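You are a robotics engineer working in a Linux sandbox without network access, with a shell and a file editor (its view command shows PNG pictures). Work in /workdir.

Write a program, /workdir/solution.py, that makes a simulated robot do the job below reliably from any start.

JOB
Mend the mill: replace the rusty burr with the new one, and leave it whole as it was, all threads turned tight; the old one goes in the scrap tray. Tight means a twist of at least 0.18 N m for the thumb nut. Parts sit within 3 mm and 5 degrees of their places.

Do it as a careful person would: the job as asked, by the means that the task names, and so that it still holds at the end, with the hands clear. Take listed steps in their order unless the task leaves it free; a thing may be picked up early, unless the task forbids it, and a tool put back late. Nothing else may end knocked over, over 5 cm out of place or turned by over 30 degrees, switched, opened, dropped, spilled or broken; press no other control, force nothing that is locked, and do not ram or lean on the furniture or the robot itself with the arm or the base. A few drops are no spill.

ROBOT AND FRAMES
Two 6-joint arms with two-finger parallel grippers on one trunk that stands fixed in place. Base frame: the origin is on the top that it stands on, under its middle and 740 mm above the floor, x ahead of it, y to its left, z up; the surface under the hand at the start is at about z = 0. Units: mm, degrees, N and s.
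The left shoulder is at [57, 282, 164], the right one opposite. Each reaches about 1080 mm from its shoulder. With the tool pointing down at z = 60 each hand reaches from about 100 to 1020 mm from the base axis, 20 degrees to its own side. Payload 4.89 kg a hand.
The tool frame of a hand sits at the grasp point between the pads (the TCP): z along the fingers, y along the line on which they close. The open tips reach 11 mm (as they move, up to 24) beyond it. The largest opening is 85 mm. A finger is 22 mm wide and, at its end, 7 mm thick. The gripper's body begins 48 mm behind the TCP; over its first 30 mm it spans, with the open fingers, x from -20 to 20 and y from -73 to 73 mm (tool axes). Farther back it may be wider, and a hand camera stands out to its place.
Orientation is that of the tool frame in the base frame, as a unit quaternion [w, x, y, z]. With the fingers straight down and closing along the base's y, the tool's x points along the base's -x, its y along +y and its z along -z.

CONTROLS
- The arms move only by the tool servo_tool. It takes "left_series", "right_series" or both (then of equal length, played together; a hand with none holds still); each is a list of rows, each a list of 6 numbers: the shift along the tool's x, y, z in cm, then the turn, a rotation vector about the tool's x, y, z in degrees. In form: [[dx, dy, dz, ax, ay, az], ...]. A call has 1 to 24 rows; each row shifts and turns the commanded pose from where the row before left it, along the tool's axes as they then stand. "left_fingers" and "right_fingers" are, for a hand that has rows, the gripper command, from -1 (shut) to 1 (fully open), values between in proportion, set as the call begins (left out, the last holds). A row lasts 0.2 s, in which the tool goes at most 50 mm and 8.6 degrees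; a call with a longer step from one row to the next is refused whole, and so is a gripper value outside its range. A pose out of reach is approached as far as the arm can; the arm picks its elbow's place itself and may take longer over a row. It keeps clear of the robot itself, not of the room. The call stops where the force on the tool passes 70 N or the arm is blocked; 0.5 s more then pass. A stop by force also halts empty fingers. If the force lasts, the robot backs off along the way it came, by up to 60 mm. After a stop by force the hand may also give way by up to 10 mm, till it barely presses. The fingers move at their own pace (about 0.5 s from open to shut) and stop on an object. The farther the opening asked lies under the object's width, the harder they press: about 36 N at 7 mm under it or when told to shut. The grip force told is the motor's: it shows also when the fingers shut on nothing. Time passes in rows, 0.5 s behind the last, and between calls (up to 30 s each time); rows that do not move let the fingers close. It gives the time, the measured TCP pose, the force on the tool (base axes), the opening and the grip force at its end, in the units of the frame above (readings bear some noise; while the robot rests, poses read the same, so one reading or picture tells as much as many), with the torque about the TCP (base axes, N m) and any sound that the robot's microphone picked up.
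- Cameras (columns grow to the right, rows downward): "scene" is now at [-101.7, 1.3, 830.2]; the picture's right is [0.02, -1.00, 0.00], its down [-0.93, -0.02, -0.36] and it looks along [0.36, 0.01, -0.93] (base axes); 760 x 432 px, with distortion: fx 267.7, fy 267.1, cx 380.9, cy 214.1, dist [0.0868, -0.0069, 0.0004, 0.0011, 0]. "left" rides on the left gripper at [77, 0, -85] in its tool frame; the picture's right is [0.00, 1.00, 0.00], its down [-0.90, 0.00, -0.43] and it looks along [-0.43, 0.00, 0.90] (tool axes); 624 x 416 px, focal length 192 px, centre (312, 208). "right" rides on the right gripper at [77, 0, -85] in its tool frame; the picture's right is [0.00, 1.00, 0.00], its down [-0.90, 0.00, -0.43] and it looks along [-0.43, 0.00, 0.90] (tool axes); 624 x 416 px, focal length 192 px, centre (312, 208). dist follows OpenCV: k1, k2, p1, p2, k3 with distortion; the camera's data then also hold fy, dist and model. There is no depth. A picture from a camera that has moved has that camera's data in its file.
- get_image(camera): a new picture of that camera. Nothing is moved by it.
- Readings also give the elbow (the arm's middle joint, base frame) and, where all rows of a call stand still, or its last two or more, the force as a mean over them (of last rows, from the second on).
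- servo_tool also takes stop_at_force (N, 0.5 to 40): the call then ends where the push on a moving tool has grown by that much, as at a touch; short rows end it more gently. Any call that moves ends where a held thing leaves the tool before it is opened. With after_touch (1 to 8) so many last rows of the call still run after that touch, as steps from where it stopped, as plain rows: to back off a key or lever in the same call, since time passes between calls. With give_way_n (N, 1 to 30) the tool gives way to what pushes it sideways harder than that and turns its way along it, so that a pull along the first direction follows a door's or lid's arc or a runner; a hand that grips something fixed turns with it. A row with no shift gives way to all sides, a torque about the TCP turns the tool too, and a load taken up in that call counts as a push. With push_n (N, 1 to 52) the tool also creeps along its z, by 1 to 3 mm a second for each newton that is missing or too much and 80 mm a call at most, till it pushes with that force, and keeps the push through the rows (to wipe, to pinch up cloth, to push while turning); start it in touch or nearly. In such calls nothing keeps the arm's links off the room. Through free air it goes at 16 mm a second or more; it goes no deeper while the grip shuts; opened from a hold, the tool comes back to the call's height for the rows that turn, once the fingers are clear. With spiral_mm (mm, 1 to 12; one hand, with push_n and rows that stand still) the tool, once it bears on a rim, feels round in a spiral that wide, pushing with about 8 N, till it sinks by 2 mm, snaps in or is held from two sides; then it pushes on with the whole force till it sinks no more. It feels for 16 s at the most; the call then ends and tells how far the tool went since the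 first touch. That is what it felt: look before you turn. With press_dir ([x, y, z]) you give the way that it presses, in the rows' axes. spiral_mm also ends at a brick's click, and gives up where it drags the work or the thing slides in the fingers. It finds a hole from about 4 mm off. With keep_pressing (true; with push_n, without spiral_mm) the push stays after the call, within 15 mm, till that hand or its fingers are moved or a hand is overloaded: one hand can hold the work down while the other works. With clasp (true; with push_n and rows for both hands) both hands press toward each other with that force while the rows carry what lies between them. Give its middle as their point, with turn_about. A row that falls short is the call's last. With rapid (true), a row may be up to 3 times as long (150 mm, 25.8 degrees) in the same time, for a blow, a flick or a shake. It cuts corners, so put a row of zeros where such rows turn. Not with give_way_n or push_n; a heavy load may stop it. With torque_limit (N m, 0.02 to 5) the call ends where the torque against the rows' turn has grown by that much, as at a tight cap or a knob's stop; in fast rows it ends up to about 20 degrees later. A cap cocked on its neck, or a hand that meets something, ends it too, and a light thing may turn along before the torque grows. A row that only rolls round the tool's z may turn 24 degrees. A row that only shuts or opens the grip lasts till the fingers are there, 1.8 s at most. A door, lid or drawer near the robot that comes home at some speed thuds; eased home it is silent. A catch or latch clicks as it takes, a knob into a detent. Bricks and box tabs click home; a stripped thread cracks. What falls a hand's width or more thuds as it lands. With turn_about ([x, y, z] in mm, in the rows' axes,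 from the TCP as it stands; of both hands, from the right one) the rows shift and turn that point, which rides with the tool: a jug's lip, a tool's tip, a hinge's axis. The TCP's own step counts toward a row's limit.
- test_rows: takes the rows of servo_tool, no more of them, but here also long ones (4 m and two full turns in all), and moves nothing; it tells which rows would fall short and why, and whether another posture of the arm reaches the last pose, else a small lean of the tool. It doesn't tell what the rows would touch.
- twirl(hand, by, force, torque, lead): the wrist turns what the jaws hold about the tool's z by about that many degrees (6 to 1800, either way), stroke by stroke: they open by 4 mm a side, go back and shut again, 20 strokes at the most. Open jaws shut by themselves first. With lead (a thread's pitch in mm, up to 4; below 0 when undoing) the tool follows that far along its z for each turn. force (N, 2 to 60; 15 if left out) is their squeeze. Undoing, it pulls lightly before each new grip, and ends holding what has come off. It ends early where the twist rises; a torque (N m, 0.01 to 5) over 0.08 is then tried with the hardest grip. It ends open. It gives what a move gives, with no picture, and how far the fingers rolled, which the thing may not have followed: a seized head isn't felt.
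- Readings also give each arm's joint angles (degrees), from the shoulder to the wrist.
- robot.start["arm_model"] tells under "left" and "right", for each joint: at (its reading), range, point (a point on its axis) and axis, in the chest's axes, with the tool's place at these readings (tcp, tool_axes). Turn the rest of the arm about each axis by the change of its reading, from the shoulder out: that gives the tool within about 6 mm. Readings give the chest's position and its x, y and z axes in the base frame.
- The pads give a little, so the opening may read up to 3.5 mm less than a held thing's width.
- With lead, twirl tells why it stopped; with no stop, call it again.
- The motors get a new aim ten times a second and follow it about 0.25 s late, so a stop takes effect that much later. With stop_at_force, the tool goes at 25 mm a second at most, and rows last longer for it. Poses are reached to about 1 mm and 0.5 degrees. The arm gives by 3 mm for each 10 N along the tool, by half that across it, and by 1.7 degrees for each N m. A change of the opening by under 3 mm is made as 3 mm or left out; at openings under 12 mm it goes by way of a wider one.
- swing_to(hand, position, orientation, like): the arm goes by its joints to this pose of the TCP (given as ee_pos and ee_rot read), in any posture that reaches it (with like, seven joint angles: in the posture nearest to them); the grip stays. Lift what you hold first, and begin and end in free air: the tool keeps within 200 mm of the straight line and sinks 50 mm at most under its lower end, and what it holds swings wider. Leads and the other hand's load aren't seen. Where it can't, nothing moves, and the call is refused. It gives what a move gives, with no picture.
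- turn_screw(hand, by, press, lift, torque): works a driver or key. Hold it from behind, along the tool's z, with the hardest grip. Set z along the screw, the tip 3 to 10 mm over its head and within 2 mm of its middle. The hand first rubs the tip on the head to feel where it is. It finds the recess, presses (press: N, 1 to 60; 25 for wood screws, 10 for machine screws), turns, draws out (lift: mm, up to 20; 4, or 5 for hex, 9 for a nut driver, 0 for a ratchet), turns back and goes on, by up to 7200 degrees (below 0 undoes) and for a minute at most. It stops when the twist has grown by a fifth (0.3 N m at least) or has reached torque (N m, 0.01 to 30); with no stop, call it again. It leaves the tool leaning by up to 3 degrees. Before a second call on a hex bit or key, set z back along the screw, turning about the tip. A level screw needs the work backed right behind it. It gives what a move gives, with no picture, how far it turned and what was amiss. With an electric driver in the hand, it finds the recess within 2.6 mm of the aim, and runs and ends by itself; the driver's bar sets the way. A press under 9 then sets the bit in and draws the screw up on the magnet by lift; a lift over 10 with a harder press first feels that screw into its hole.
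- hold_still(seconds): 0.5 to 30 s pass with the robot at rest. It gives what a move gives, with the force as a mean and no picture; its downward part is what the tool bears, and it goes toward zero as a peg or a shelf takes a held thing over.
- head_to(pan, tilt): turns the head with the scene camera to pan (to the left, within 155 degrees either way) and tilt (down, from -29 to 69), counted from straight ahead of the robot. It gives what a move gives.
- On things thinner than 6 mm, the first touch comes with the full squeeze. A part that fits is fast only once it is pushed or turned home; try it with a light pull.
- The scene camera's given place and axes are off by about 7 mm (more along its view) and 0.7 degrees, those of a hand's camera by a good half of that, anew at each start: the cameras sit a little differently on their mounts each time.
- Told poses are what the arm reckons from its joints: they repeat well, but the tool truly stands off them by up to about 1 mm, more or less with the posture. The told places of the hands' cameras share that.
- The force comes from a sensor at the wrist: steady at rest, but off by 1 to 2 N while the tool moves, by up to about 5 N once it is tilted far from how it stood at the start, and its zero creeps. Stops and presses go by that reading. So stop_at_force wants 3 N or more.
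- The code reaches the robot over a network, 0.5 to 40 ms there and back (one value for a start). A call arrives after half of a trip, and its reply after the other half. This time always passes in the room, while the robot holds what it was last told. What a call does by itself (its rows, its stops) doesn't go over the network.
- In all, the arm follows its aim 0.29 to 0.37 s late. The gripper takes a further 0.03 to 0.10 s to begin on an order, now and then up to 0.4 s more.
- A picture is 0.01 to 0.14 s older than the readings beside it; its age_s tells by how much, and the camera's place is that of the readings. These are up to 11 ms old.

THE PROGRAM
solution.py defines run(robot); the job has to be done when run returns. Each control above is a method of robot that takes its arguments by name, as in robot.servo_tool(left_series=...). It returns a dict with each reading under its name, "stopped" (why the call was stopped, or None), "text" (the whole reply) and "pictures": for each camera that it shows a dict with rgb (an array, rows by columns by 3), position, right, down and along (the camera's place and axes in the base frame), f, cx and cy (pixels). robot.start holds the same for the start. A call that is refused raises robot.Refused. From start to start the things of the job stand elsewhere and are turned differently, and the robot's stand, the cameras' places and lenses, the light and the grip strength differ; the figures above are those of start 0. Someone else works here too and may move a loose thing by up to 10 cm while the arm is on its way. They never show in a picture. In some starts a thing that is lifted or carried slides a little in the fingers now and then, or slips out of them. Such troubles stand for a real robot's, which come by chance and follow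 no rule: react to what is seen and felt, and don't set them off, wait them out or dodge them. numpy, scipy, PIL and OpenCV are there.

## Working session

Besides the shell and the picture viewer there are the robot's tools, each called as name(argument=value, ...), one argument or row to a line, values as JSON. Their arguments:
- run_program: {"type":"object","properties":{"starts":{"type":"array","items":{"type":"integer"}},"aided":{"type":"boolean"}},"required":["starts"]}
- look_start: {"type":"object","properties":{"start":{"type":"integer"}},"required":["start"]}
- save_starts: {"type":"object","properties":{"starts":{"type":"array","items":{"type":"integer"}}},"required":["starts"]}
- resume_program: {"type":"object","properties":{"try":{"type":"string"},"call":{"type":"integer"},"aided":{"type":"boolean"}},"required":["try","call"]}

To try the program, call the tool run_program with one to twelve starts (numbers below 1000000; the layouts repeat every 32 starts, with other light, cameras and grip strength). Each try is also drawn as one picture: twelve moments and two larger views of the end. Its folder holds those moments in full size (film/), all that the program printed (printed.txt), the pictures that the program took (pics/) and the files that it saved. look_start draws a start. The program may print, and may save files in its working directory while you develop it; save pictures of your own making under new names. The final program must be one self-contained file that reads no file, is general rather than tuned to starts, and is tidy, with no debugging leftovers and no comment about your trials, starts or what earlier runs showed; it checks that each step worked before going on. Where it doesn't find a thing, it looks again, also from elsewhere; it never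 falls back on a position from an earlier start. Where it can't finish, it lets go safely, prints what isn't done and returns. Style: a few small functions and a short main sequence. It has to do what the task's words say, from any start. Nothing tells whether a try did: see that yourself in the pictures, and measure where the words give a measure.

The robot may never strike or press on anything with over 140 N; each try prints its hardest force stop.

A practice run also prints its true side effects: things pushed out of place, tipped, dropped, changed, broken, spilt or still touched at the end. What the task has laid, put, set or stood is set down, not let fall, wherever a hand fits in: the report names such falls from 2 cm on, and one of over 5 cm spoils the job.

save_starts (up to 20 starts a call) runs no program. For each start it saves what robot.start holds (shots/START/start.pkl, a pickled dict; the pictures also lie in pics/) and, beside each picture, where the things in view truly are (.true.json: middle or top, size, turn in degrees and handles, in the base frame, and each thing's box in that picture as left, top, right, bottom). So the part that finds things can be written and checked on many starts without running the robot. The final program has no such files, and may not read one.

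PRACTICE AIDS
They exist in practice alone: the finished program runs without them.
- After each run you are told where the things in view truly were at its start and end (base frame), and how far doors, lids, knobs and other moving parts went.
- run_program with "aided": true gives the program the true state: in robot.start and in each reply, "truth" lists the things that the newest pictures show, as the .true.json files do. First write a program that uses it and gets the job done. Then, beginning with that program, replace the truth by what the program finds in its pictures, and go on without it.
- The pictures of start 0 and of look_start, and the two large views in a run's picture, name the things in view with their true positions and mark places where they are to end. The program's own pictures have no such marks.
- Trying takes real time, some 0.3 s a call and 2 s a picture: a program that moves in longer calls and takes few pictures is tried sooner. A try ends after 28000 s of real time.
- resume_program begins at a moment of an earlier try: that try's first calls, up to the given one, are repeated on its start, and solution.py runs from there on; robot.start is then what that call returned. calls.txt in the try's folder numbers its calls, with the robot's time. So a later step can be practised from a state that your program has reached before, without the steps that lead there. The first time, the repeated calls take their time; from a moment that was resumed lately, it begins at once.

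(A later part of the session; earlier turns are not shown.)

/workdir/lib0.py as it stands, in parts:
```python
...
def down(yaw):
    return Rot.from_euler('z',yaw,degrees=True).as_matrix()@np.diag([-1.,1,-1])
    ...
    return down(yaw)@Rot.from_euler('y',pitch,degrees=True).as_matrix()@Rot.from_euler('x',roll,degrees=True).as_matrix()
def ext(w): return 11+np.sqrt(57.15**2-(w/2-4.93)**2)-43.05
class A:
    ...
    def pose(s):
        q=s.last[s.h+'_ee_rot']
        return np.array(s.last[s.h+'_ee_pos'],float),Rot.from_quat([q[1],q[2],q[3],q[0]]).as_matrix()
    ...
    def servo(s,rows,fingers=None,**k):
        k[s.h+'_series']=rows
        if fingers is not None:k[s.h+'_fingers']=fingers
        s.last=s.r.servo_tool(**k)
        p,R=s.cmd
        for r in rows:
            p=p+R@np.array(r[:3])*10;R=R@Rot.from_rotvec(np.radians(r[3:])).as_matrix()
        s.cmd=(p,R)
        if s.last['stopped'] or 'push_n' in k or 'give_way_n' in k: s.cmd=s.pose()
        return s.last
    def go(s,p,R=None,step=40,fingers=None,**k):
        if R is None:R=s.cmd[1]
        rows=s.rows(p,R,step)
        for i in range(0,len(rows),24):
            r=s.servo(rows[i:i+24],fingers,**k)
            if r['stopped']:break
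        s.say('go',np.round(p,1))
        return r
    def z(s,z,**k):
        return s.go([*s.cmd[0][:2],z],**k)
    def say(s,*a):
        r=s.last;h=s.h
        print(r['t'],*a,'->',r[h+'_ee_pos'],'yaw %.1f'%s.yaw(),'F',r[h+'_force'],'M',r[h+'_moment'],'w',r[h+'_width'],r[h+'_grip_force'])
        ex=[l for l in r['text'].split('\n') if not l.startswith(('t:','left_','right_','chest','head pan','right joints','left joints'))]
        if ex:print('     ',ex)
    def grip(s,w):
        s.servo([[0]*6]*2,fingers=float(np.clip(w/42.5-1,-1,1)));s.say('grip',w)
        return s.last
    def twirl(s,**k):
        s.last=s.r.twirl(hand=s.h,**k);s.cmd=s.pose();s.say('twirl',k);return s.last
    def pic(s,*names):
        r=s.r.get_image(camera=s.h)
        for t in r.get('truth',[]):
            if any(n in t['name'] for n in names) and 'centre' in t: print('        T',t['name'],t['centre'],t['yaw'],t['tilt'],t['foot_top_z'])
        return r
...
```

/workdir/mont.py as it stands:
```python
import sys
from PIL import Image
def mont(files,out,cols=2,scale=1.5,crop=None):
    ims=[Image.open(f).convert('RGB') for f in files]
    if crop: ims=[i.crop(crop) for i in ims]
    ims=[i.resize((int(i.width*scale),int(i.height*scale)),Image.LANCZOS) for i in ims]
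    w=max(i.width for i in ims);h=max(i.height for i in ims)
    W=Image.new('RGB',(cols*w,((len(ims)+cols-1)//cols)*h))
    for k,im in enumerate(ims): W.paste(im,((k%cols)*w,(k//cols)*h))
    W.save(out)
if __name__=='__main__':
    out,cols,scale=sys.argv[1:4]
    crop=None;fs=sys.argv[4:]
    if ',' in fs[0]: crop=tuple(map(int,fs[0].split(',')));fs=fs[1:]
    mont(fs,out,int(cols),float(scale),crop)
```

```bash
cd /workdir; sed -i "s/if s.last\['stopped'\] or 'push_n' in k/if s.last['stopped'] or 'out of reach' in s.last['text'] or np.linalg.norm(s.pose()[0]-p)>3 or 'push_n' in k/" lib0.py
cat > e1.py <<'E'
def run(robot):
    a=A(robot,'right')
    C=np.array([189.7,31.6]);psi=-86;u=np.array([np.cos(np.radians(psi)),np.sin(np.radians(psi))]);th=psi+180
    a.go([230,-16,430],down(0))
    a.go([140,-120,250],down(th))
    for w in (85,60,46,26):
        a.grip(w);a.z(ext(w)+8);a.z(ext(w)-6,step=2,stop_at_force=4);print('ext',ext(w));a.z(50)
    a.z(240);a.go([*C,240],down(th));a.grip(40);a.pic()
    a.z(173,step=20);a.pic('crank','shaft');a.grip(0);a.pic('crank','shaft','body')
    a.z(180,step=3);a.pic('crank','shaft');a.z(215,step=8);a.pic('crank','shaft')
    a.go([130,-110,215]);a.z(40);a.pic('crank');a.z(15,step=2,stop_at_force=4);a.grip(40);a.pic('crank');a.z(240);a.pic('crank')
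    a.go([*C,240]);a.pic('shaft');a.go([*C,190]);a.pic('shaft')
    N=C+66*u
    a.go([*N,190]);a.grip(36);a.pic();a.z(136,step=10,stop_at_force=8);a.pic('nut')
    a.twirl(by=-360,lead=-1.0,force=30);a.pic('nut','body')
E
cat lib0.py e1.py > solution.py
```

```text
(no output)
```

run_program(
  starts=[0],
  aided=true,
)

```text
start 0: the program ran to its end; ended at 87 s after 49 calls; force stops 0; side effects: none; picture: runs/008_start0/film.png
truly, at the start (base frame, mm): mill body middle [190.0, 32.0, 58.0], turned -86.0 degrees; new burr middle [260.0, -162.0, 31.0], turned -71.0 degrees; cone shaft middle [190.0, 31.0, 113.0], turned -86.0 degrees; red hopper middle [190.0, 32.0, 121.0], turned -86.0 degrees; mill crank middle [192.0, -7.0, 164.0], turned -86.0 degrees; thumb nut middle [185.0, 97.0, 114.0], turned -86.0 degrees; thumb nut middle [194.0, -34.0, 114.0], turned -86.0 degrees; rusty burr middle [190.0, 32.0, 89.0], turned -86.0 degrees; scrap tray top [214.0, 309.0, 4.0], turned -82.0 degrees; leaflet middle [431.0, 154.0, 133.0], turned -89.0 degrees; scrap tray middle [214.0, 309.0, 14.0], turned -82.0 degrees
truly, at the end (base frame, mm): mill body middle [190.0, 31.0, 58.0], turned -86.0 degrees; new burr middle [260.0, -162.0, 31.0], turned -71.0 degrees; cone shaft middle [190.0, 32.0, 113.0], turned -86.0 degrees; red hopper middle [190.0, 31.0, 121.0], turned -86.0 degrees; mill crank middle [132.0, -149.0, 18.0], turned -86.0 degrees; thumb nut middle [185.0, 97.0, 114.0], turned -86.0 degrees; thumb nut middle [194.0, -34.0, 115.0], turned -86.0 degrees; rusty burr middle [190.0, 31.0, 89.0], turned -86.0 degrees; scrap tray top [214.0, 309.0, 4.0], turned -82.0 degrees; maple block middle [260.0, -162.0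, 10.0], turned -71.0 degrees; leaflet middle [431.0, 154.0, 133.0], turned -89.0 degrees; scrap tray middle [214.0, 309.0, 14.0], turned -82.0 degrees; hinge pin middle [282.0, -387.0, 21.0], turned -90.0 degrees; pin rest middle [285.0, -415.0, 11.0], turned -90.0 degrees; hinge pin middle [282.0, -443.0, 21.0], turned -90.0 degrees; red knob middle [197.0, -460.0, 18.0], turned 90.0 degrees
9, 0.0, -0.02] w 23.2 35.7
        T cone shaft [190.0, 32.0, 113.0] -86.0 0 [63.0, 162.0]
        T mill crank [192.0, -7.0, 170.0] -86.0 3 [150.0, 191.0]
34.7 go [189.7  31.6 215. ] -> [189.5, 31.6, 215.1] yaw 93.9 F [0.2, -0.4, -0.8] M [0.07, 0.03, 0.0] w 23.2 35.6
        T cone shaft [190.0, 32.0, 113.0] -86.0 0 [63.0, 162.0]
        T mill crank [192.0, -7.0, 206.0] -86.0 3 [185.0, 226.0]
36.1 go [ 130 -110  215] -> [130.1, -109.8, 214.7] yaw 93.9 F [0.1, 0.5, -0.7] M [-0.06, 0.01, -0.02] w 23.2 35.9
37.7 go [ 130. -110.   40.] -> [129.4, -111.4, 40.5] yaw 93.9 F [0.5, -0.1, -0.5] M [0.04, 0.08, -0.01] w 23.2 36.6
        T mill crank [132.0, -150.0, 31.0] -86.0 3 [10.0, 51.0]
40.4 go [ 130. -110.   15.] -> [129.7, -111.0, 25.6] yaw 93.9 F [0.0, -0.4, 1.2] M [0.02, 0.04, 0.0] w 23.2 35.9
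      ["stopped in row 10 (right hand): the force on the tool changed by as much as was asked; the commanded pose now lies on the row's line, as far along as the tool got"]
41.6 grip 40 -> [129.7, -111.0, 25.6] yaw 93.9 F [0.4, 0.0, 0.4] M [-0.02, 0.04, 0.01] w 40.5 0.1
        T mill crank [132.0, -149.0, 18.0] -86.0 0 [0.0, 36.0]
43.5 go [ 129.7 -111.   240. ] -> [130.9, -111.1, 240.0] yaw 93.9 F [-0.1, 0.0, -0.2] M [-0.01, 0.0, 0.0] w 40.5 0.0
        T mill crank [132.0, -149.0, 18.0] -86.0 0 [0.0, 36.0]
45.0 go [189.7  31.6 240. ] -> [190.8, 32.3, 239.5] yaw 93.9 F [0.0, -0.4, 0.2] M [0.04, -0.02, 0.02] w 40.5 0.1
        T cone shaft [190.0, 32.0, 113.0] -86.0 0 [63.0, 162.0]
46.1 go [189.7  31.6 190. ] -> [190.7, 32.2, 189.4] yaw 93.9 F [0.6, 0.4, 0.6] M [-0.06, 0.09, -0.01] w 40.5 0.1
        T cone shaft [190.0, 32.0, 113.0] -86.0 0 [63.0, 162.0]
47.1 go [194.3 -34.2 190. ] -> [194.5, -33.3, 189.7] yaw 93.9 F [0.2, 0.1, 0.3] M [-0.04, 0.08, 0.0] w 40.5 0.2
48.2 grip 36 -> [194.5, -33.1, 189.7] yaw 93.9 F [0.5, -0.2, 0.5] M [0.01, 0.09, 0.0] w 36.4 0.0
51.0 go [194.3 -34.2 136. ] -> [194.7, -33.2, 136.1] yaw 93.9 F [0.0, -0.2, 1.2] M [0.02, -0.01, 0.01] w 36.4 0.1
        T thumb nut [185.0, 97.0, 114.0] -86.0 0 [104.0, 124.0]
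        T thumb nut [194.0, -34.0, 114.0] -86.0 0 [104.0, 124.0]
87.2 twirl {'by': -360, 'lead': -1.0, 'force': 30} -> [194.2, -34.6, 137.0] yaw 94.1 F [0.1, -0.1, 0.2] M [-0.02, 0.02, -0.04] w 38.8 0.1
      ['fingers rolled: -360.0', 'strokes: 4']
        T mill body [190.0, 31.0, 58.0] -86.0 0 [0.0, 115.0]
        T thumb nut [185.0, 97.0, 114.0] -86.0 0 [104.0, 124.0]
        T thumb nut [194.0, -34.0, 115.0] -86.0 0 [105.0, 125.0]
```

```bash
cd /workdir; sed -n 3,40p runs/008_start0/printed.txt | cut -c1-160;  P=runs/008_start0/pics;  F=($(ls $P/*right.png)); echo ${#F[@]}; python3 mont.py pics/a.png 4 1.6 162,116,462,416 ${F[@]:1:12}; tail -8 runs/008_start0/calls.txt
```

```text
5.5 grip 85 -> [140.0, -120.0, 250.3] yaw 93.9 F [0.4, 0.4, 0.2] M [-0.07, 0.05, 0.0] w 85.3 0.0
7.3 go [ 140. -120.   19.] -> [139.8, -120.8, 19.0] yaw 93.9 F [0.5, -0.1, 0.9] M [0.01, 0.06, 0.01] w 85.3 0.1
9.3 go [ 140. -120.    5.] -> [139.8, -120.4, 10.7] yaw 93.9 F [0.1, 0.5, 1.0] M [-0.06, 0.01, -0.01] w 85.3 0.1
      ["stopped in row 7 (right hand): the force on the tool changed by as much as was asked; the commanded pose now lies on the row's line, as far along as the
ext 11.015271391226598
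10.1 go [ 139.8 -120.4   50. ] -> [139.6, -120.3, 49.9] yaw 93.9 F [0.2, -0.2, 0.0] M [0.0, 0.05, -0.01] w 85.3 0.0
11.3 grip 60 -> [139.6, -120.3, 49.8] yaw 93.9 F [0.2, -0.3, 0.1] M [0.01, 0.03, -0.02] w 60.3 0.1
12.2 go [ 139.8 -120.4   27.3] -> [140.0, -120.0, 27.5] yaw 93.9 F [0.0, 0.1, 0.2] M [-0.02, -0.02, -0.01] w 60.3 0.0
14.0 go [ 139.8 -120.4   13.3] -> [140.8, -119.7, 18.9] yaw 93.9 F [0.4, 0.1, 1.2] M [-0.02, 0.03, 0.0] w 60.3 0.0
      ["stopped in row 6 (right hand): the force on the tool changed by as much as was asked; the commanded pose now lies on the row's line, as far along as the
ext 19.307741383359144
14.8 go [ 140.8 -119.7   50. ] -> [140.0, -120.3, 50.5] yaw 93.9 F [-0.1, 0.0, -0.8] M [-0.01, -0.02, -0.03] w 60.3 0.0
16.0 grip 46 -> [140.0, -120.2, 50.4] yaw 93.9 F [-0.2, -0.1, -0.7] M [0.0, -0.03, -0.03] w 46.3 0.0
16.9 go [ 140.8 -119.7   30.2] -> [140.1, -120.1, 30.4] yaw 93.9 F [0.4, -0.1, 0.4] M [-0.01, 0.05, 0.0] w 46.3 0.1
18.8 go [ 140.8 -119.7   16.2] -> [140.1, -120.2, 21.7] yaw 93.9 F [0.4, -0.3, 1.2] M [0.06, 0.04, -0.01] w 46.3 0.0
      ["stopped in row 7 (right hand): the force on the tool changed by as much as was asked; the commanded pose now lies on the row's line, as far along as the
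ext 22.168056033022808
19.6 go [ 140.1 -120.2   50. ] -> [140.0, -120.4, 50.2] yaw 93.9 F [-0.4, -0.1, -0.4] M [0.0, -0.08, 0.0] w 46.3 0.1
20.9 grip 26 -> [140.0, -120.4, 50.1] yaw 93.9 F [-0.3, 0.0, -0.2] M [-0.01, -0.05, 0.0] w 26.5 0.0
21.7 go [ 140.1 -120.2   32.5] -> [140.0, -120.1, 32.2] yaw 93.9 F [-0.1, 0.3, 1.0] M [-0.08, -0.02, 0.01] w 26.5 0.0
23.7 go [ 140.1 -120.2   18.5] -> [140.3, -119.9, 23.8] yaw 93.9 F [-0.2, 0.3, 1.0] M [-0.03, -0.01, -0.02] w 26.5 0.0
      ["stopped in row 7 (right hand): the force on the tool changed by as much as was asked; the commanded pose now lies on the row's line, as far along as the
ext 24.52735942936893
24.5 go [ 140.3 -119.9   50. ] -> [140.3, -120.2, 49.7] yaw 93.9 F [0.0, 0.0, -0.2] M [-0.04, 0.02, -0.02] w 26.5 0.1
26.1 go [ 140.3 -119.9  240. ] -> [140.5, -120.1, 239.5] yaw 93.9 F [0.2, 0.4, 0.2] M [-0.08, 0.05, -0.03] w 26.5 0.1
27.6 go [189.7  31.6 240. ] -> [189.7, 31.7, 239.8] yaw 93.9 F [0.2, -0.5, -0.4] M [0.04, 0.01, -0.03] w 26.5 0.0
29.0 grip 40 -> [189.8, 31.6, 239.7] yaw 93.9 F [-0.5, -0.6, -0.2] M [0.05, -0.09, 0.0] w 40.5 0.1
30.5 go [189.7  31.6 173. ] -> [189.9, 31.6, 172.8] yaw 93.9 F [-0.4, 0.2, 0.8] M [-0.05, -0.04, 0.01] w 40.5 0.1
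        T cone shaft [190.0, 31.0, 113.0] -86.0 1 [63.0, 162.0]
        T mill crank [192.0, -7.0, 164.0] -86.0 3 [143.0, 184.0]
31.7 grip 0 -> [189.7, 31.5, 173.1] yaw 93.9 F [-0.8, -0.2, 1.2] M [0.03, -0.06, 0.0] w 23.2 36.4
        T mill body [190.0, 32.0, 58.0] -86.0 0 [0.0, 115.0]
        T cone shaft [190.0, 31.0, 113.0] -86.0 1 [63.0, 162.0]
        T mill crank [192.0, -7.0, 164.0] -86.0 3 [143.0, 184.0]
33.0 go [189.7  31.6 180. ] -> [189.5, 31.4, 179.9] yaw 93.9 F [0.0, -0.2, -1.3] M [0.09, 0.0, -0.02] w 23.2 35.7
        T cone shaft [190.0, 32.0, 113.0] -86.0 0 [63.0, 162.0]
        T mill crank [192.0, -7.0, 170.0] -86.0 3 [150.0, 191.0]
34.7 go [189.7  31.6 215. ] -> [189.5, 31.6, 215.1] yaw 93.9 F [0.2, -0.4, -0.8] M [0.07, 0.03, 0.0] w 23.2 35.6
14
42 46.1 s get_image
43 47.1 s servo_tool
44 48.2 s servo_tool
45 48.2 s get_image
46 51.0 s servo_tool
47 51.0 s get_image
48 87.2 s twirl
49 87.2 s get_image
```

View /workdir/pics/a.png

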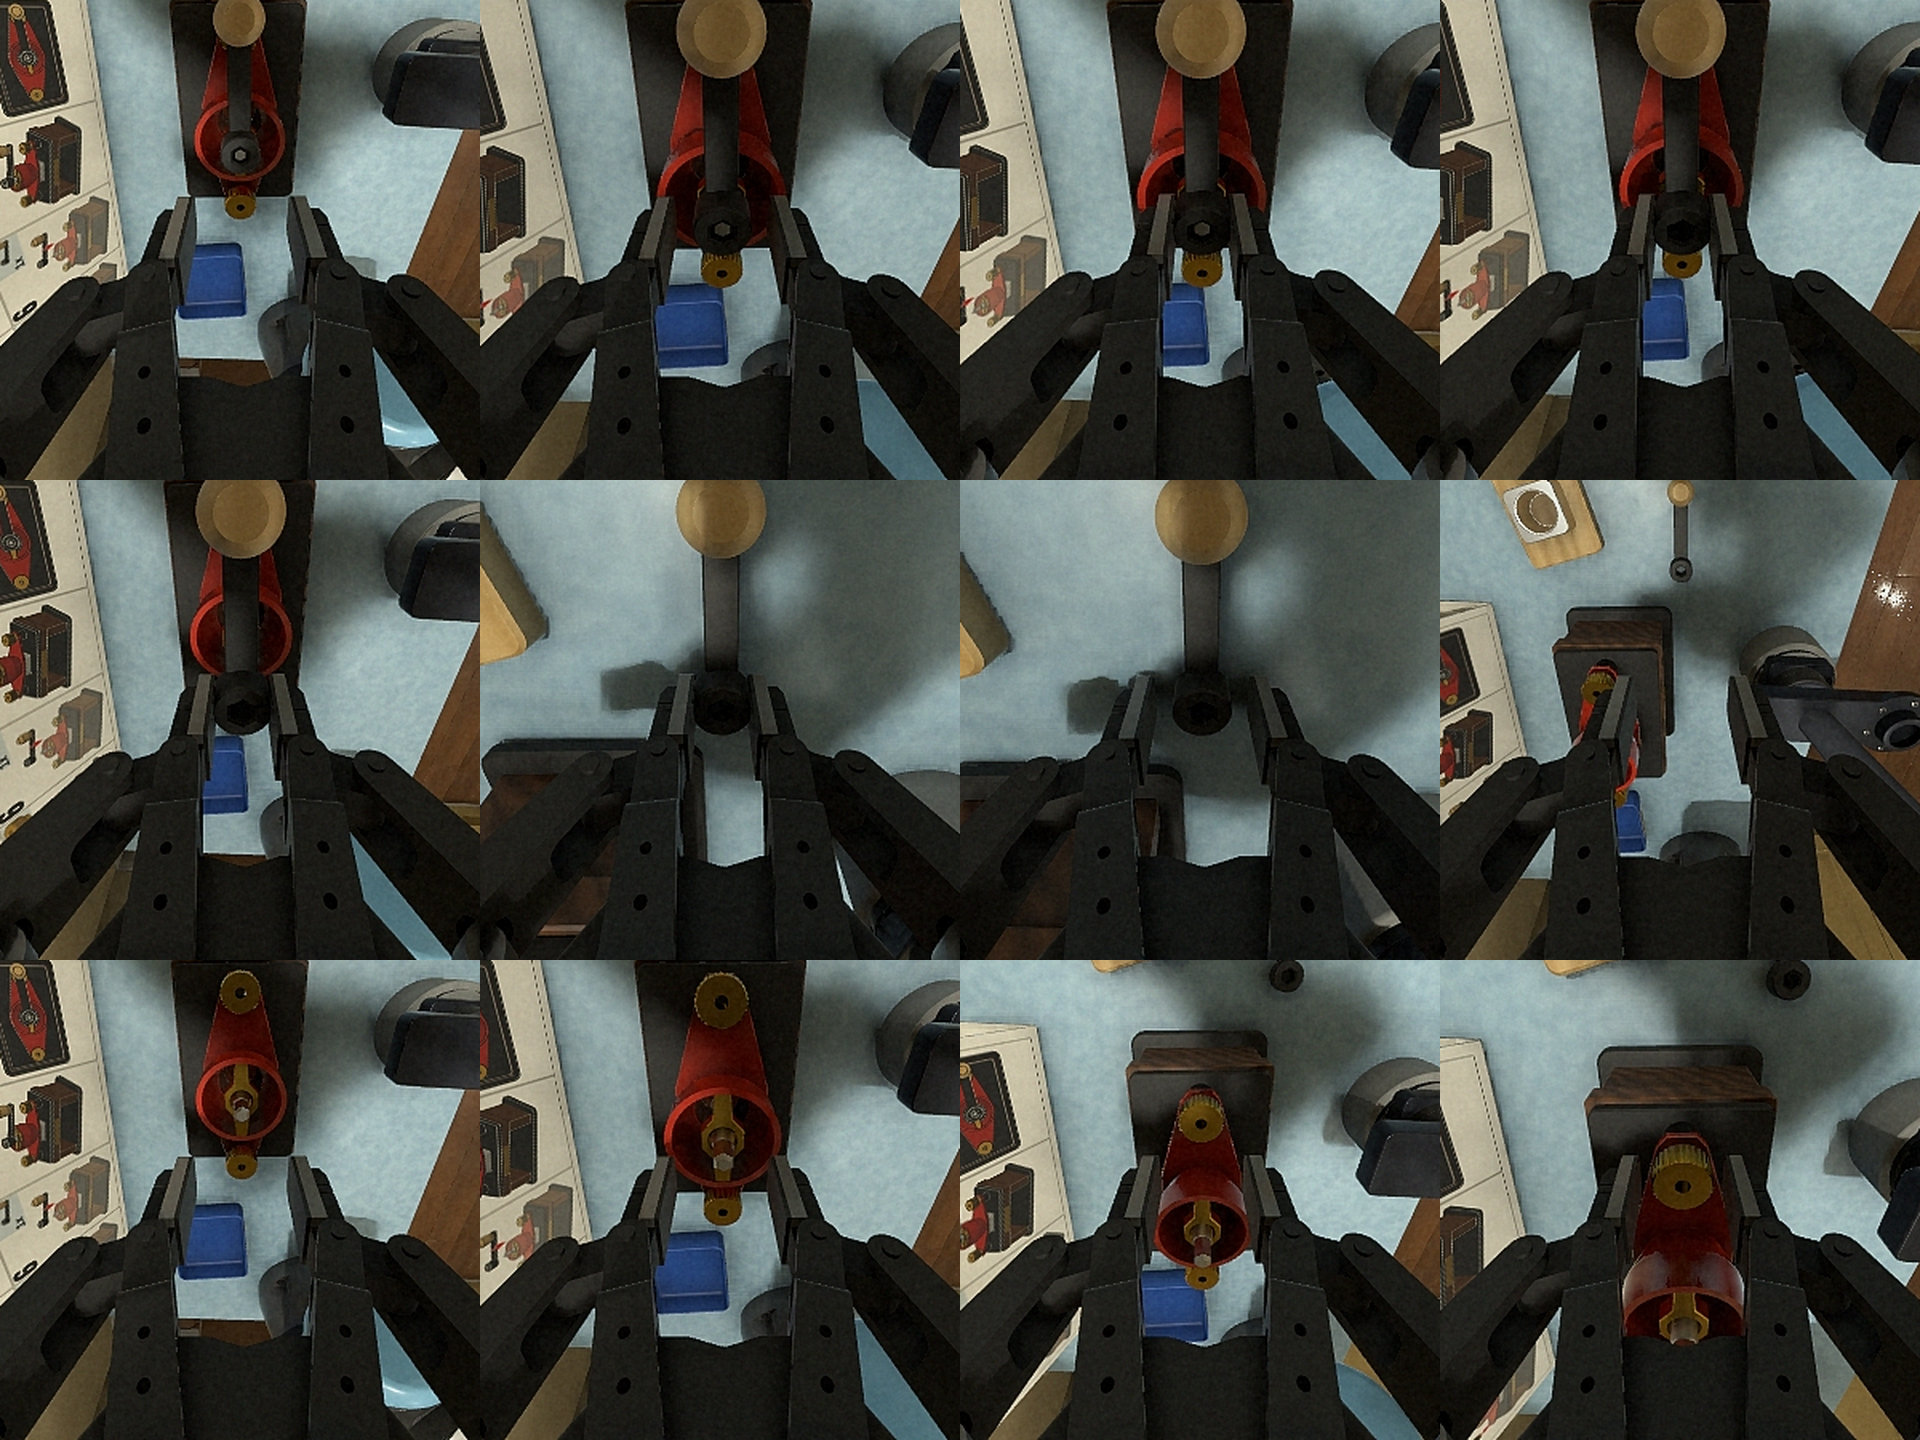

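```bash
cd /workdir; python3 - <<'E'
s=open('lib0.py').read()
s=s.replace("""        p,R=s.cmd
        for r in rows:""","""        p,R=s.cmd;p0=p
        for r in rows:""")
s=s.replace("""        if s.last['stopped'] or 'out of reach'""","""        if s.last['stopped'] and "row's line" in s.last['stopped'] and np.linalg.norm(p-p0)>0:
            d=(p-p0)/np.linalg.norm(p-p0);s.cmd=(p0+d*(d@(s.pose()[0]-p0)),R)
        elif s.last['stopped'] or 'out of reach'""")
s=s.replace("def ext(w): return 11+","def ext(w): return 10.55+")
open('lib0.py','w').write(s)
E
cat > e1.py <<'E'
def run(robot):
    a=A(robot,'right')
    C=np.array([189.7,31.6]);psi=-86;u=np.array([np.cos(np.radians(psi)),np.sin(np.radians(psi))]);th=psi+180
    r=a.twirl(by=-1800,lead=-1.25,force=30);a.pic('nut','body')
    print(r['text'])
E
cat lib0.py e1.py > solution.py
```

```text
(no output)
```

resume_program(
  try="runs/008_start0",
  call=48,
  aided=true,
)

```text
start 0: the program ran to its end; ended at 151 s after 2 calls; force stops 0; side effects: none; picture: runs/009_start0/film.png
truly, at the start (base frame, mm): mill body middle [190.0, 32.0, 58.0], turned -86.0 degrees; new burr middle [260.0, -162.0, 31.0], turned -71.0 degrees; cone shaft middle [190.0, 31.0, 113.0], turned -86.0 degrees; red hopper middle [190.0, 32.0, 121.0], turned -86.0 degrees; mill crank middle [192.0, -7.0, 164.0], turned -86.0 degrees; thumb nut middle [185.0, 97.0, 114.0], turned -86.0 degrees; thumb nut middle [194.0, -34.0, 114.0], turned -86.0 degrees; rusty burr middle [190.0, 32.0, 89.0], turned -86.0 degrees; scrap tray top [214.0, 309.0, 4.0], turned -82.0 degrees; leaflet middle [431.0, 154.0, 133.0], turned -89.0 degrees; scrap tray middle [214.0, 309.0, 14.0], turned -82.0 degrees
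truly, at the end (base frame, mm): mill body middle [189.0, 31.0, 58.0], turned -86.0 degrees; new burr middle [260.0, -162.0, 31.0], turned -71.0 degrees; cone shaft middle [189.0, 32.0, 113.0], turned -86.0 degrees; red hopper middle [189.0, 31.0, 121.0], turned -86.0 degrees; mill crank middle [132.0, -149.0, 18.0], turned -86.0 degrees; thumb nut middle [185.0, 97.0, 114.0], turned -86.0 degrees; thumb nut middle [194.0, -34.0, 117.0], turned 25.0 degrees; rusty burr middle [189.0, 31.0, 89.0], turned -86.0 degrees; scrap tray top [214.0, 309.0, 4.0], turned -82.0 degrees; maple block middle [260.0, -162.0, 10.0], turned -71.0 degrees; leaflet middle [431.0, 154.0, 133.0], turned -89.0 degrees; scrap tray middle [214.0, 309.0, 14.0], turned -82.0 degrees; hinge pin middle [282.0, -387.0, 21.0], turned -90.0 degrees; pin rest middle [285.0, -415.0, 11.0], turned -90.0 degrees; hinge pin middle [282.0, -443.0, 21.0], turned -90.0 degrees; red knob middle [197.0, -460.0, 18.0], turned 90.0 degrees
151.0 twirl {'by': -1800, 'lead': -1.25, 'force': 30} -> [194.3, -34.2, 139.4] yaw -155.8 F [-0.2, 0.1, 0.8] M [-0.02, -0.02, -0.01] w 38.8 0.0
      ['fingers rolled: -830.0', 'strokes: 6']
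        T mill body [189.0, 31.0, 58.0] -86.0 0 [0.0, 115.0]
        T thumb nut [185.0, 97.0, 114.0] -86.0 0 [104.0, 124.0]
        T thumb nut [194.0, -34.0, 117.0] 25.0 0 [107.0, 127.0]
t: 151.0
left_ee_pos: [385.1, 277.7, 370.7]
left_ee_rot: [0.0, 0.0, 1.0, 0.0]
left_force: [0.3, 0.4, 0.6]
left_mean force: [0.14, 0.38, 0.37]
left_moment: [-0.06, 0.06, 0.0]
left_width: 85.3
left_grip_force: 0.0
left_joint angles: [1.4, -22.1, 0.0, 104.0, 81.9, 90.0, 1.4]
left_elbow: [-100.0, 417.3, 557.9]
right_ee_pos: [194.3, -34.2, 139.4]
right_ee_rot: [0.008, 0.978, 0.21, 0.002]
right_force: [-0.2, 0.1, 0.8]
right_mean force: [-0.11, 0.1, 0.87]
right_moment: [-0.02, -0.02, -0.01]
right_width: 38.8
right_grip_force: 0.0
right_joint angles: [52.2, -6.1, 0.0, 127.6, 121.0, 90.8, -152.1]
right_elbow: [27.1, -451.1, 587.0]
chest position: [-0.1, 0.1, 164.1]
chest axes: [[1.0, 0.0, 0.0], [0.0, 1.0, 0.0], [0.0, 0.0, 1.0]]
head pan, tilt: [1.3, 69.1]
fingers rolled: -830.0
strokes: 6
```

```bash
cd /workdir; cat > e1.py <<'E'
def run(robot):
    import time
    a=A(robot,'right')
    for i in range(5):
        t=time.time()
        r=a.twirl(by=-1800,lead=-1.0,force=30);print(time.time()-t);a.pic('nut','body')
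        if r['right_width']<30:break
    a.z(170,step=5);a.pic('nut')
E
cat lib0.py e1.py > solution.py
```

```text
(no output)
```

resume_program(
  try="runs/009_start0",
  call=50,
  aided=true,
)

```text
start 0: the program ran to its end; ended at 286 s after 6 calls; force stops 0; side effects: mill nut1 is still touched; picture: runs/010_start0/film.png
truly, at the start (base frame, mm): mill body middle [190.0, 32.0, 58.0], turned -86.0 degrees; new burr middle [260.0, -162.0, 31.0], turned -71.0 degrees; cone shaft middle [190.0, 31.0, 113.0], turned -86.0 degrees; red hopper middle [190.0, 32.0, 121.0], turned -86.0 degrees; mill crank middle [192.0, -7.0, 164.0], turned -86.0 degrees; thumb nut middle [185.0, 97.0, 114.0], turned -86.0 degrees; thumb nut middle [194.0, -34.0, 114.0], turned -86.0 degrees; rusty burr middle [190.0, 32.0, 89.0], turned -86.0 degrees; scrap tray top [214.0, 309.0, 4.0], turned -82.0 degrees; leaflet middle [431.0, 154.0, 133.0], turned -89.0 degrees; scrap tray middle [214.0, 309.0, 14.0], turned -82.0 degrees
truly, at the end (base frame, mm): mill body middle [189.0, 31.0, 58.0], turned -86.0 degrees; new burr middle [260.0, -162.0, 31.0], turned -71.0 degrees; cone shaft middle [189.0, 31.0, 113.0], turned -86.0 degrees; red hopper middle [189.0, 31.0, 121.0], turned -86.0 degrees; mill crank middle [132.0, -149.0, 18.0], turned -86.0 degrees; thumb nut middle [185.0, 97.0, 114.0], turned -86.0 degrees; thumb nut middle [193.0, -35.0, 148.0], turned -18.0 degrees; rusty burr middle [189.0, 31.0, 89.0], turned -86.0 degrees; scrap tray top [214.0, 309.0, 4.0], turned -82.0 degrees; maple block middle [260.0, -162.0, 10.0], turned -71.0 degrees; leaflet middle [431.0, 154.0, 133.0], turned -89.0 degrees; scrap tray middle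 [214.0, 309.0, 14.0], turned -82.0 degrees; hinge pin middle [282.0, -387.0, 21.0], turned -90.0 degrees; pin rest middle [285.0, -415.0, 11.0], turned -90.0 degrees; hinge pin middle [282.0, -443.0, 21.0], turned -90.0 degrees
212.6 twirl {'by': -1800, 'lead': -1.0, 'force': 30} -> [193.6, -34.6, 140.9] yaw -155.6 F [0.2, 0.4, 0.2] M [-0.08, 0.04, 0.0] w 38.8 0.0
      ['fingers rolled: -720.0', 'strokes: 5']
109.211665391922
        T mill body [189.0, 31.0, 58.0] -86.0 0 [0.0, 115.0]
        T thumb nut [185.0, 97.0, 114.0] -86.0 0 [104.0, 124.0]
        T thumb nut [194.0, -35.0, 119.0] 24.0 0 [109.0, 129.0]
284.2 twirl {'by': -1800, 'lead': -1.0, 'force': 30} -> [193.0, -34.5, 148.6] yaw -155.7 F [-1.0, -0.1, -0.1] M [-0.02, -0.16, -0.02] w 25.2 35.7
      ['fingers rolled: -721.0', 'strokes: 7', 'stopped: it has come off its thread and is still held']
107.40246176719666
        T mill body [189.0, 31.0, 58.0] -86.0 0 [0.0, 115.0]
        T thumb nut [185.0, 97.0, 114.0] -86.0 0 [104.0, 124.0]
        T thumb nut [193.0, -35.0, 126.0] -18.0 1 [116.0, 137.0]
285.9 go [193.  -34.5 170. ] -> [193.0, -34.4, 170.3] yaw -155.7 F [-0.2, 0.1, -0.4] M [-0.04, -0.02, -0.01] w 25.2 35.8
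        T thumb nut [185.0, 97.0, 114.0] -86.0 0 [104.0, 124.0]
        T thumb nut [193.0, -35.0, 148.0] -18.0 1 [138.0, 159.0]
```

```bash
cd /workdir; tail -4 runs/009_start0/calls.txt
```

```text
47 51.0 s get_image
48 87.2 s twirl
49 151.0 s twirl
50 151.0 s get_image
```

```bash
cd /workdir; ls; ls runs; tail -8 runs/010_start0/calls.txt; cat lib0.py | sed -n 25,50p
```

```text
dump.py
e1.py
lib0.py
mont.py
pics
runs
shots
solution.py
start0
002_start1
004_start0
005_start0
006_start0
007_start0
008_start0
009_start0
010_start0
49 151.0 s twirl
50 151.0 s get_image
51 212.6 s twirl
52 212.6 s get_image
53 284.2 s twirl
54 284.2 s get_image
55 285.9 s servo_tool
56 285.9 s get_image
        return out
    def servo(s,rows,fingers=None,**k):
        k[s.h+'_series']=rows
        if fingers is not None:k[s.h+'_fingers']=fingers
        s.last=s.r.servo_tool(**k)
        p,R=s.cmd;p0=p
        for r in rows:
            p=p+R@np.array(r[:3])*10;R=R@Rot.from_rotvec(np.radians(r[3:])).as_matrix()
        s.cmd=(p,R)
        if s.last['stopped'] and "row's line" in s.last['stopped'] and np.linalg.norm(p-p0)>0:
            d=(p-p0)/np.linalg.norm(p-p0);s.cmd=(p0+d*(d@(s.pose()[0]-p0)),R)
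        elif s.last['stopped'] or 'out of reach' in s.last['text'] or np.linalg.norm(s.pose()[0]-p)>3 or 'push_n' in k or 'give_way_n' in k: s.cmd=s.pose()
        return s.last
    def go(s,p,R=None,step=40,fingers=None,**k):
        if R is None:R=s.cmd[1]
        rows=s.rows(p,R,step)
        for i in range(0,len(rows),24):
            r=s.servo(rows[i:i+24],fingers,**k)
            if r['stopped']:break
        s.say('go',np.round(p,1))
        return r
    def z(s,z,**k):
        return s.go([*s.cmd[0][:2],z],**k)
    def say(s,*a):
        r=s.last;h=s.h
        print(r['t'],*a,'->',r[h+'_ee_pos'],'yaw %.1f'%s.yaw(),'F',r[h+'_force'],'M',r[h+'_moment'],'w',r[h+'_width'],r[h+'_grip_force'])
```

```bash
cd /workdir; cat >> lib0.py <<'E'
def roll_rows(deg):
    n=int(np.ceil(abs(deg)/23.9));return [[0,0,0,0,0,-deg/n]]*n
Z=[[0.]*6]
def fg(w): return float(np.clip(w/42.5-1,-1,1))
def undo(a,N,z0,lo=-80,hi=215):
    a.go([*N,z0],down(lo),step=10)
    for k in range(12):
        a.servo(Z*2,fingers=-1);f0=np.array(a.last['right_mean force']);a.say('shut',f0)
        a.servo(roll_rows(hi-lo)+[[0,0,-.2,0,0,0]]+Z*3);f1=np.array(a.last['right_mean force']);a.say('turn',np.round(f1-f0,2))
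        if f1[2]-f0[2]>-1.5:
            a.servo([[0,0,-.2,0,0,0]]+Z*3);f1=np.array(a.last['right_mean force']);a.say('pull',np.round(f1-f0,2))
            if f1[2]-f0[2]>-1.5: return k
            a.servo([[0,0,.2,0,0,0]])
        a.servo(Z+roll_rows(lo-hi)+[[0,0,.2-(hi-lo)/3600,0,0,0]],fingers=fg(35));a.say('back')
E
cat > e1.py <<'E'
def run(robot):
    import time
    a=A(robot,'right')
    C=np.array([189.7,31.6]);psi=-86;u=np.array([np.cos(np.radians(psi)),np.sin(np.radians(psi))]);th=psi+180
    a.go([230,-16,430],down(0))
    a.go([*C,240],down(th),fingers=fg(40))
    a.z(173,step=20);a.grip(0)
    a.z(215,step=8)
    a.go([140,-120,215]);a.z(32);a.z(15,step=2,stop_at_force=4);a.grip(36);a.z(200)
    for N,P in ((C+66*u,[330,-100]),(C-66*u,[280,-85])):
        a.go([*N,200],down(th));a.go([*N,200],down(-80));t=time.time()
        print('strokes',undo(a,N,136),time.time()-t);a.pic('nut','body')
        a.z(200,step=10);a.go([*N,200],down(th));a.pic('nut');a.go([*P,200]);a.z(40);a.z(20,step=2,stop_at_force=4);a.grip(36);a.pic('nut');a.z(200)
    a.go([*C,220],fingers=fg(75));a.pic('hopper','body','shaft')
E
cat lib0.py e1.py > solution.py
```

```text
(no output)
```

run_program(
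  starts=[0],
  aided=true,
)

```text
start 0: the program ran to its end; ended at 205 s after 86 calls; force stops 0; side effects: none; picture: runs/011_start0/film.png
truly, at the start (base frame, mm): mill body middle [190.0, 32.0, 58.0], turned -86.0 degrees; new burr middle [260.0, -162.0, 31.0], turned -71.0 degrees; cone shaft middle [190.0, 31.0, 113.0], turned -86.0 degrees; red hopper middle [190.0, 32.0, 121.0], turned -86.0 degrees; mill crank middle [192.0, -7.0, 164.0], turned -86.0 degrees; thumb nut middle [185.0, 97.0, 114.0], turned -86.0 degrees; thumb nut middle [194.0, -34.0, 114.0], turned -86.0 degrees; rusty burr middle [190.0, 32.0, 89.0], turned -86.0 degrees; scrap tray top [214.0, 309.0, 4.0], turned -82.0 degrees; leaflet middle [431.0, 154.0, 133.0], turned -89.0 degrees; scrap tray middle [214.0, 309.0, 14.0], turned -82.0 degrees
truly, at the end (base frame, mm): mill body middle [189.0, 31.0, 58.0], turned -86.0 degrees; new burr middle [260.0, -162.0, 31.0], turned -71.0 degrees; cone shaft middle [190.0, 32.0, 113.0], turned -86.0 degrees; red hopper middle [190.0, 32.0, 121.0], turned -86.0 degrees; mill crank middle [143.0, -158.0, 18.0], turned -86.0 degrees; thumb nut middle [281.0, -84.0, 10.0], turned -9.0 degrees; thumb nut middle [330.0, -99.0, 10.0], turned -10.0 degrees; rusty burr middle [190.0, 32.0, 89.0], turned -86.0 degrees; scrap tray top [214.0, 309.0, 4.0], turned -82.0 degrees; maple block middle [260.0, -162.0, 10.0], turned -71.0 degrees; leaflet middle [431.0, 154.0, 133.0], turned -89.0 degrees; scrap tray middle [214.0, 309.0, 14.0], turned -82.0 degrees
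-> [185.4, 97.7, 140.6] yaw -79.9 F [0.0, 0.0, 0.7] M [-0.01, 0.03, -0.02] w 34.9 0.0
174.6 shut [-2.37 -0.14  0.86] -> [184.8, 97.7, 140.7] yaw -79.9 F [-3.1, -0.2, 0.9] M [0.01, -0.01, -0.03] w 25.6 35.6
178.6 turn [-1.56  0.94 -2.51] -> [184.9, 97.6, 141.5] yaw -145.1 F [-4.0, 0.9, -1.6] M [-0.1, -0.02, -0.01] w 25.6 36.3
183.2 back -> [185.3, 97.7, 141.8] yaw -80.0 F [0.0, 0.5, 0.5] M [-0.12, 0.01, 0.0] w 34.9 0.1
184.4 shut [-2.    0.42  0.86] -> [184.6, 97.7, 141.6] yaw -80.0 F [-2.6, 0.3, 0.9] M [-0.05, 0.03, -0.03] w 25.2 35.8
188.5 turn [ 2.06 -0.28 -1.12] -> [185.3, 97.6, 143.9] yaw -145.4 F [0.0, 0.2, -0.7] M [-0.06, 0.01, -0.03] w 25.2 36.3
189.9 pull [ 1.67  0.07 -1.1 ] -> [185.5, 97.5, 145.5] yaw -145.4 F [-0.3, 0.6, -0.1] M [-0.11, -0.04, -0.02] w 25.2 36.7
strokes 7 158.0673065185547
        T mill body [189.0, 31.0, 58.0] -86.0 0 [0.0, 115.0]
        T thumb nut [185.0, 97.0, 124.0] 111.0 0 [114.0, 134.0]
        T thumb nut [330.0, -99.0, 10.0] -10.0 0 [0.0, 20.0]
191.8 go [185.1  97.4 200. ] -> [185.2, 97.6, 199.5] yaw -145.4 F [-0.5, -0.3, -0.5] M [0.02, -0.07, 0.0] w 25.2 36.2
195.6 go [185.1  97.4 200. ] -> [185.1, 97.5, 199.3] yaw 94.0 F [-0.3, 0.4, 0.3] M [-0.07, -0.04, -0.02] w 25.2 35.5
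        T thumb nut [185.0, 98.0, 178.0] -9.0 0 [168.0, 188.0]
        T thumb nut [330.0, -99.0, 10.0] -10.0 0 [0.0, 20.0]
197.4 go [280 -85 200] -> [280.1, -85.1, 199.7] yaw 94.1 F [-0.6, 0.5, 0.3] M [-0.09, -0.07, -0.02] w 25.2 35.7
199.1 go [280. -85.  40.] -> [280.8, -84.3, 40.2] yaw 94.1 F [-0.4, 0.4, 0.7] M [-0.07, -0.06, 0.02] w 25.2 35.7
201.0 go [280. -85.  20.] -> [280.8, -84.5, 31.8] yaw 94.1 F [0.4, 0.0, 1.5] M [-0.04, 0.06, -0.01] w 25.2 36.3
      ["stopped in row 7 (right hand): the force on the tool changed by as much as was asked; the commanded pose now lies on the row's line, as far along as the tool got"]
202.2 grip 36 -> [280.8, -84.5, 31.8] yaw 94.1 F [0.5, 0.0, 1.1] M [-0.04, 0.08, -0.01] w 36.4 0.0
        T thumb nut [281.0, -84.0, 10.0] -9.0 0 [0.0, 20.0]
        T thumb nut [330.0, -99.0, 10.0] -10.0 0 [0.0, 20.0]
203.8 go [280. -85. 200.] -> [279.9, -85.0, 200.2] yaw 94.1 F [0.1, 0.2, -0.2] M [-0.06, 0.01, -0.03] w 36.4 0.1
205.3 go [189.7  31.6 220. ] -> [189.4, 32.4, 219.8] yaw 94.2 F [0.0, 0.6, 0.7] M [-0.07, 0.03, 0.0] w 75.2 0.0
        T mill body [189.0, 31.0, 58.0] -86.0 0 [0.0, 115.0]
        T cone shaft [190.0, 32.0, 113.0] -86.0 0 [63.0, 162.0]
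        T red hopper [190.0, 32.0, 121.0] -86.0 0 [100.0, 142.0]
```

```bash
cd /workdir; sed -n 12,50p runs/011_start0/printed.txt | cut -c1-160; tail -2 runs/011_start0/calls.txt
cat > e1.py <<'E'
def run(robot):
    import time
    a=A(robot,'right')
    C=np.array([189.6,31.7]);psi=-86;u=np.array([np.cos(np.radians(psi)),np.sin(np.radians(psi))]);th=psi+180
    a.go([*C,220],down(th));a.go([*C,180],down(th));a.pic()
    a.z(138,step=10,stop_at_force=6);a.pic();a.grip(0);a.pic('hopper','body','shaft')
    a.z(160,step=4);a.pic('hopper','body','shaft','rusty');a.z(230,step=10);a.pic('hopper','body','shaft','rusty')
    a.go([380,-190,230]);a.z(45);a.pic('hopper');a.z(25,step=2,stop_at_force=4);a.grip(75);a.pic('hopper');a.z(220);a.pic()
    a.go([*C,220],fingers=fg(60));a.pic('rusty','body','shaft');a.z(170);a.pic()
    a.z(130);a.pic();a.z(104,step=2,stop_at_force=4);a.pic('rusty','body','shaft');a.z(a.cmd[0][2]+2);a.grip(0);a.pic('rusty','body','shaft')
    a.z(130,step=4);a.pic('rusty','body','shaft');a.z(220,step=10);a.pic('rusty','body','shaft')
    a.go([214,309,220]);a.z(45);a.z(20,step=2,stop_at_force=4);a.grip(56);a.pic('rusty');a.z(220);a.pic('rusty')
    a.go([*C,220]);a.pic('body','shaft');a.z(170);a.pic();a.z(220)
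    a.go([*C,220],down(0));a.pic();a.z(190);a.pic();a.z(220);a.go([*C,220],down(th))
E
cat lib0.py e1.py > solution.py
```

```text
17.8 go [194.3 -34.2 200. ] -> [195.1, -33.4, 200.0] yaw 94.0 F [-0.3, -0.1, 0.4] M [0.0, -0.04, 0.01] w 36.4 0.0
22.9 go [194.3 -34.2 200. ] -> [195.1, -33.6, 199.8] yaw -80.2 F [-0.2, -0.4, 0.2] M [0.05, -0.03, 0.0] w 36.4 0.1
24.9 go [194.3 -34.2 136. ] -> [194.6, -34.0, 136.1] yaw -80.0 F [0.0, -0.1, 0.6] M [0.0, 0.01, -0.01] w 36.4 0.0
26.1 shut [-1.39 -0.18  1.22] -> [194.3, -34.0, 136.2] yaw -80.0 F [-2.3, 0.0, 1.0] M [0.01, -0.06, 0.04] w 25.6 36.0
30.1 turn [ 0.81  1.07 -3.97] -> [194.9, -34.0, 137.0] yaw -145.2 F [-0.5, 1.0, -3.1] M [-0.09, -0.09, 0.02] w 25.6 36.2
34.4 back -> [195.3, -33.8, 137.2] yaw -80.2 F [0.1, 0.1, -0.1] M [-0.01, 0.02, -0.01] w 34.9 0.0
35.6 shut [-2.17 -0.03  0.55] -> [194.6, -33.7, 137.3] yaw -80.2 F [-2.6, 0.1, 0.7] M [0.03, 0.05, 0.01] w 25.2 35.8
39.6 turn [ 1.46  0.99 -3.22] -> [194.5, -34.1, 138.2] yaw -145.2 F [-0.8, 0.8, -2.8] M [-0.01, -0.08, 0.04] w 25.2 35.7
43.4 back -> [195.0, -33.9, 138.3] yaw -80.2 F [0.0, 0.1, 0.2] M [-0.04, -0.01, -0.02] w 35.1 0.1
44.6 shut [-2.1  -0.16  1.02] -> [194.3, -34.1, 138.4] yaw -80.2 F [-2.7, -0.1, 0.8] M [-0.11, 0.02, -0.03] w 25.2 35.9
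48.7 turn [ 2.31  0.86 -3.9 ] -> [194.7, -34.3, 139.1] yaw -145.1 F [0.3, 0.6, -3.2] M [-0.04, 0.03, -0.03] w 25.2 36.3
52.5 back -> [194.9, -34.2, 139.1] yaw -80.3 F [0.2, 0.0, 0.1] M [-0.02, 0.01, 0.0] w 35.1 0.0
53.7 shut [-1.51 -0.38  0.77] -> [194.5, -34.3, 139.2] yaw -80.2 F [-2.4, -0.7, 0.8] M [0.01, 0.05, 0.0] w 25.6 35.4
57.7 turn [ 2.12  0.65 -3.57] -> [194.5, -34.1, 140.2] yaw -145.0 F [0.6, 0.1, -3.2] M [0.01, 0.09, 0.01] w 25.6 35.4
61.5 back -> [194.7, -34.1, 140.1] yaw -79.9 F [-0.3, 0.2, 0.3] M [-0.05, -0.05, 0.01] w 34.9 0.1
62.8 shut [-1.59 -0.42  0.35] -> [194.3, -34.1, 140.1] yaw -79.9 F [-2.3, -0.4, 0.5] M [0.03, 0.01, -0.01] w 26.0 35.7
66.8 turn [ 1.97  1.04 -2.91] -> [194.2, -34.4, 140.5] yaw -145.2 F [0.3, 0.6, -3.0] M [-0.06, 0.04, 0.01] w 26.0 35.6
70.6 back -> [194.8, -33.6, 140.5] yaw -80.0 F [-0.1, 0.1, 0.5] M [-0.02, -0.02, 0.01] w 34.9 0.1
71.8 shut [-1.37 -0.15  0.66] -> [194.5, -33.6, 140.5] yaw -80.0 F [-2.2, -0.2, 0.8] M [-0.01, -0.04, 0.0] w 26.0 35.8
75.9 turn [ 0.69  1.04 -3.08] -> [194.8, -34.2, 141.3] yaw -145.0 F [-0.6, 0.7, -2.7] M [0.0, -0.05, 0.01] w 26.0 35.6
79.7 back -> [194.9, -34.3, 141.2] yaw -80.3 F [0.5, -0.2, 0.1] M [0.03, 0.08, -0.01] w 34.9 0.0
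80.9 shut [-1.74  0.03  0.46] -> [194.3, -34.2, 141.0] yaw -80.3 F [-2.8, 0.0, 0.7] M [0.04, 0.03, 0.0] w 25.6 35.7
84.9 turn [ 1.76  0.77 -2.83] -> [194.3, -34.3, 142.0] yaw -145.2 F [-0.1, 0.6, -2.7] M [-0.05, 0.0, 0.0] w 25.6 36.0
88.7 back -> [194.6, -33.8, 141.7] yaw -80.0 F [0.2, 0.2, 0.5] M [-0.05, 0.02, 0.0] w 35.6 0.0
90.0 shut [-0.8   0.06  0.95] -> [194.3, -33.8, 141.8] yaw -80.0 F [-1.4, 0.0, 1.2] M [-0.03, 0.01, -0.01] w 25.2 35.8
94.0 turn [ 1.03 -0.28 -1.28] -> [194.6, -34.1, 144.0] yaw -145.1 F [0.0, -0.4, -0.3] M [0.03, -0.02, -0.02] w 25.2 36.0
95.4 pull [ 0.79  0.08 -1.48] -> [194.6, -34.2, 145.8] yaw -145.1 F [-0.1, 0.1, -0.8] M [-0.05, -0.02, -0.01] w 25.2 35.8
strokes 7 155.5735194683075
        T mill body [190.0, 31.0, 58.0] -86.0 0 [0.0, 115.0]
        T thumb nut [185.0, 97.0, 114.0] -86.0 0 [104.0, 124.0]
        T thumb nut [194.0, -34.0, 124.0] 110.0 0 [114.0, 134.0]
97.3 go [194.3 -34.2 200. ] -> [194.4, -34.1, 200.4] yaw -145.1 F [-0.1, 0.5, -0.5] M [-0.1, -0.02, -0.03] w 25.2 36.0
101.1 go [194.3 -34.2 200. ] -> [194.5, -34.2, 200.0] yaw 94.1 F [0.0, 0.3, -0.7] M [-0.06, -0.03, 0.0] w 25.2 35.8
        T thumb nut [185.0, 97.0, 114.0] -86.0 0 [104.0, 124.0]
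        T thumb nut [195.0, -34.0, 178.0] -11.0 0 [168.0, 188.0]
102.6 go [ 330 -100  200] -> [330.5, -100.7, 199.7] yaw 94.2 F [-0.4, -0.2, 0.3] M [0.01, -0.03, -0.02] w 25.2 36.0
104.2 go [ 330. -100.   40.] -> [330.5, -99.7, 40.0] yaw 94.2 F [-0.2, 0.1, 0.2] M [-0.03, -0.02, -0.01] w 25.2 35.8
106.1 go [ 330. -100.   20.] -> [330.3, -99.6, 31.9] yaw 94.2 F [0.0, 0.4, 1.5] M [-0.1, 0.01, 0.0] w 25.2 36.0
      ["stopped in row 7 (right hand): the force on the tool changed by as much as was asked; the commanded pose now lies on the row's line, as far along as the
85 205.3 s servo_tool
86 205.3 s get_image
```

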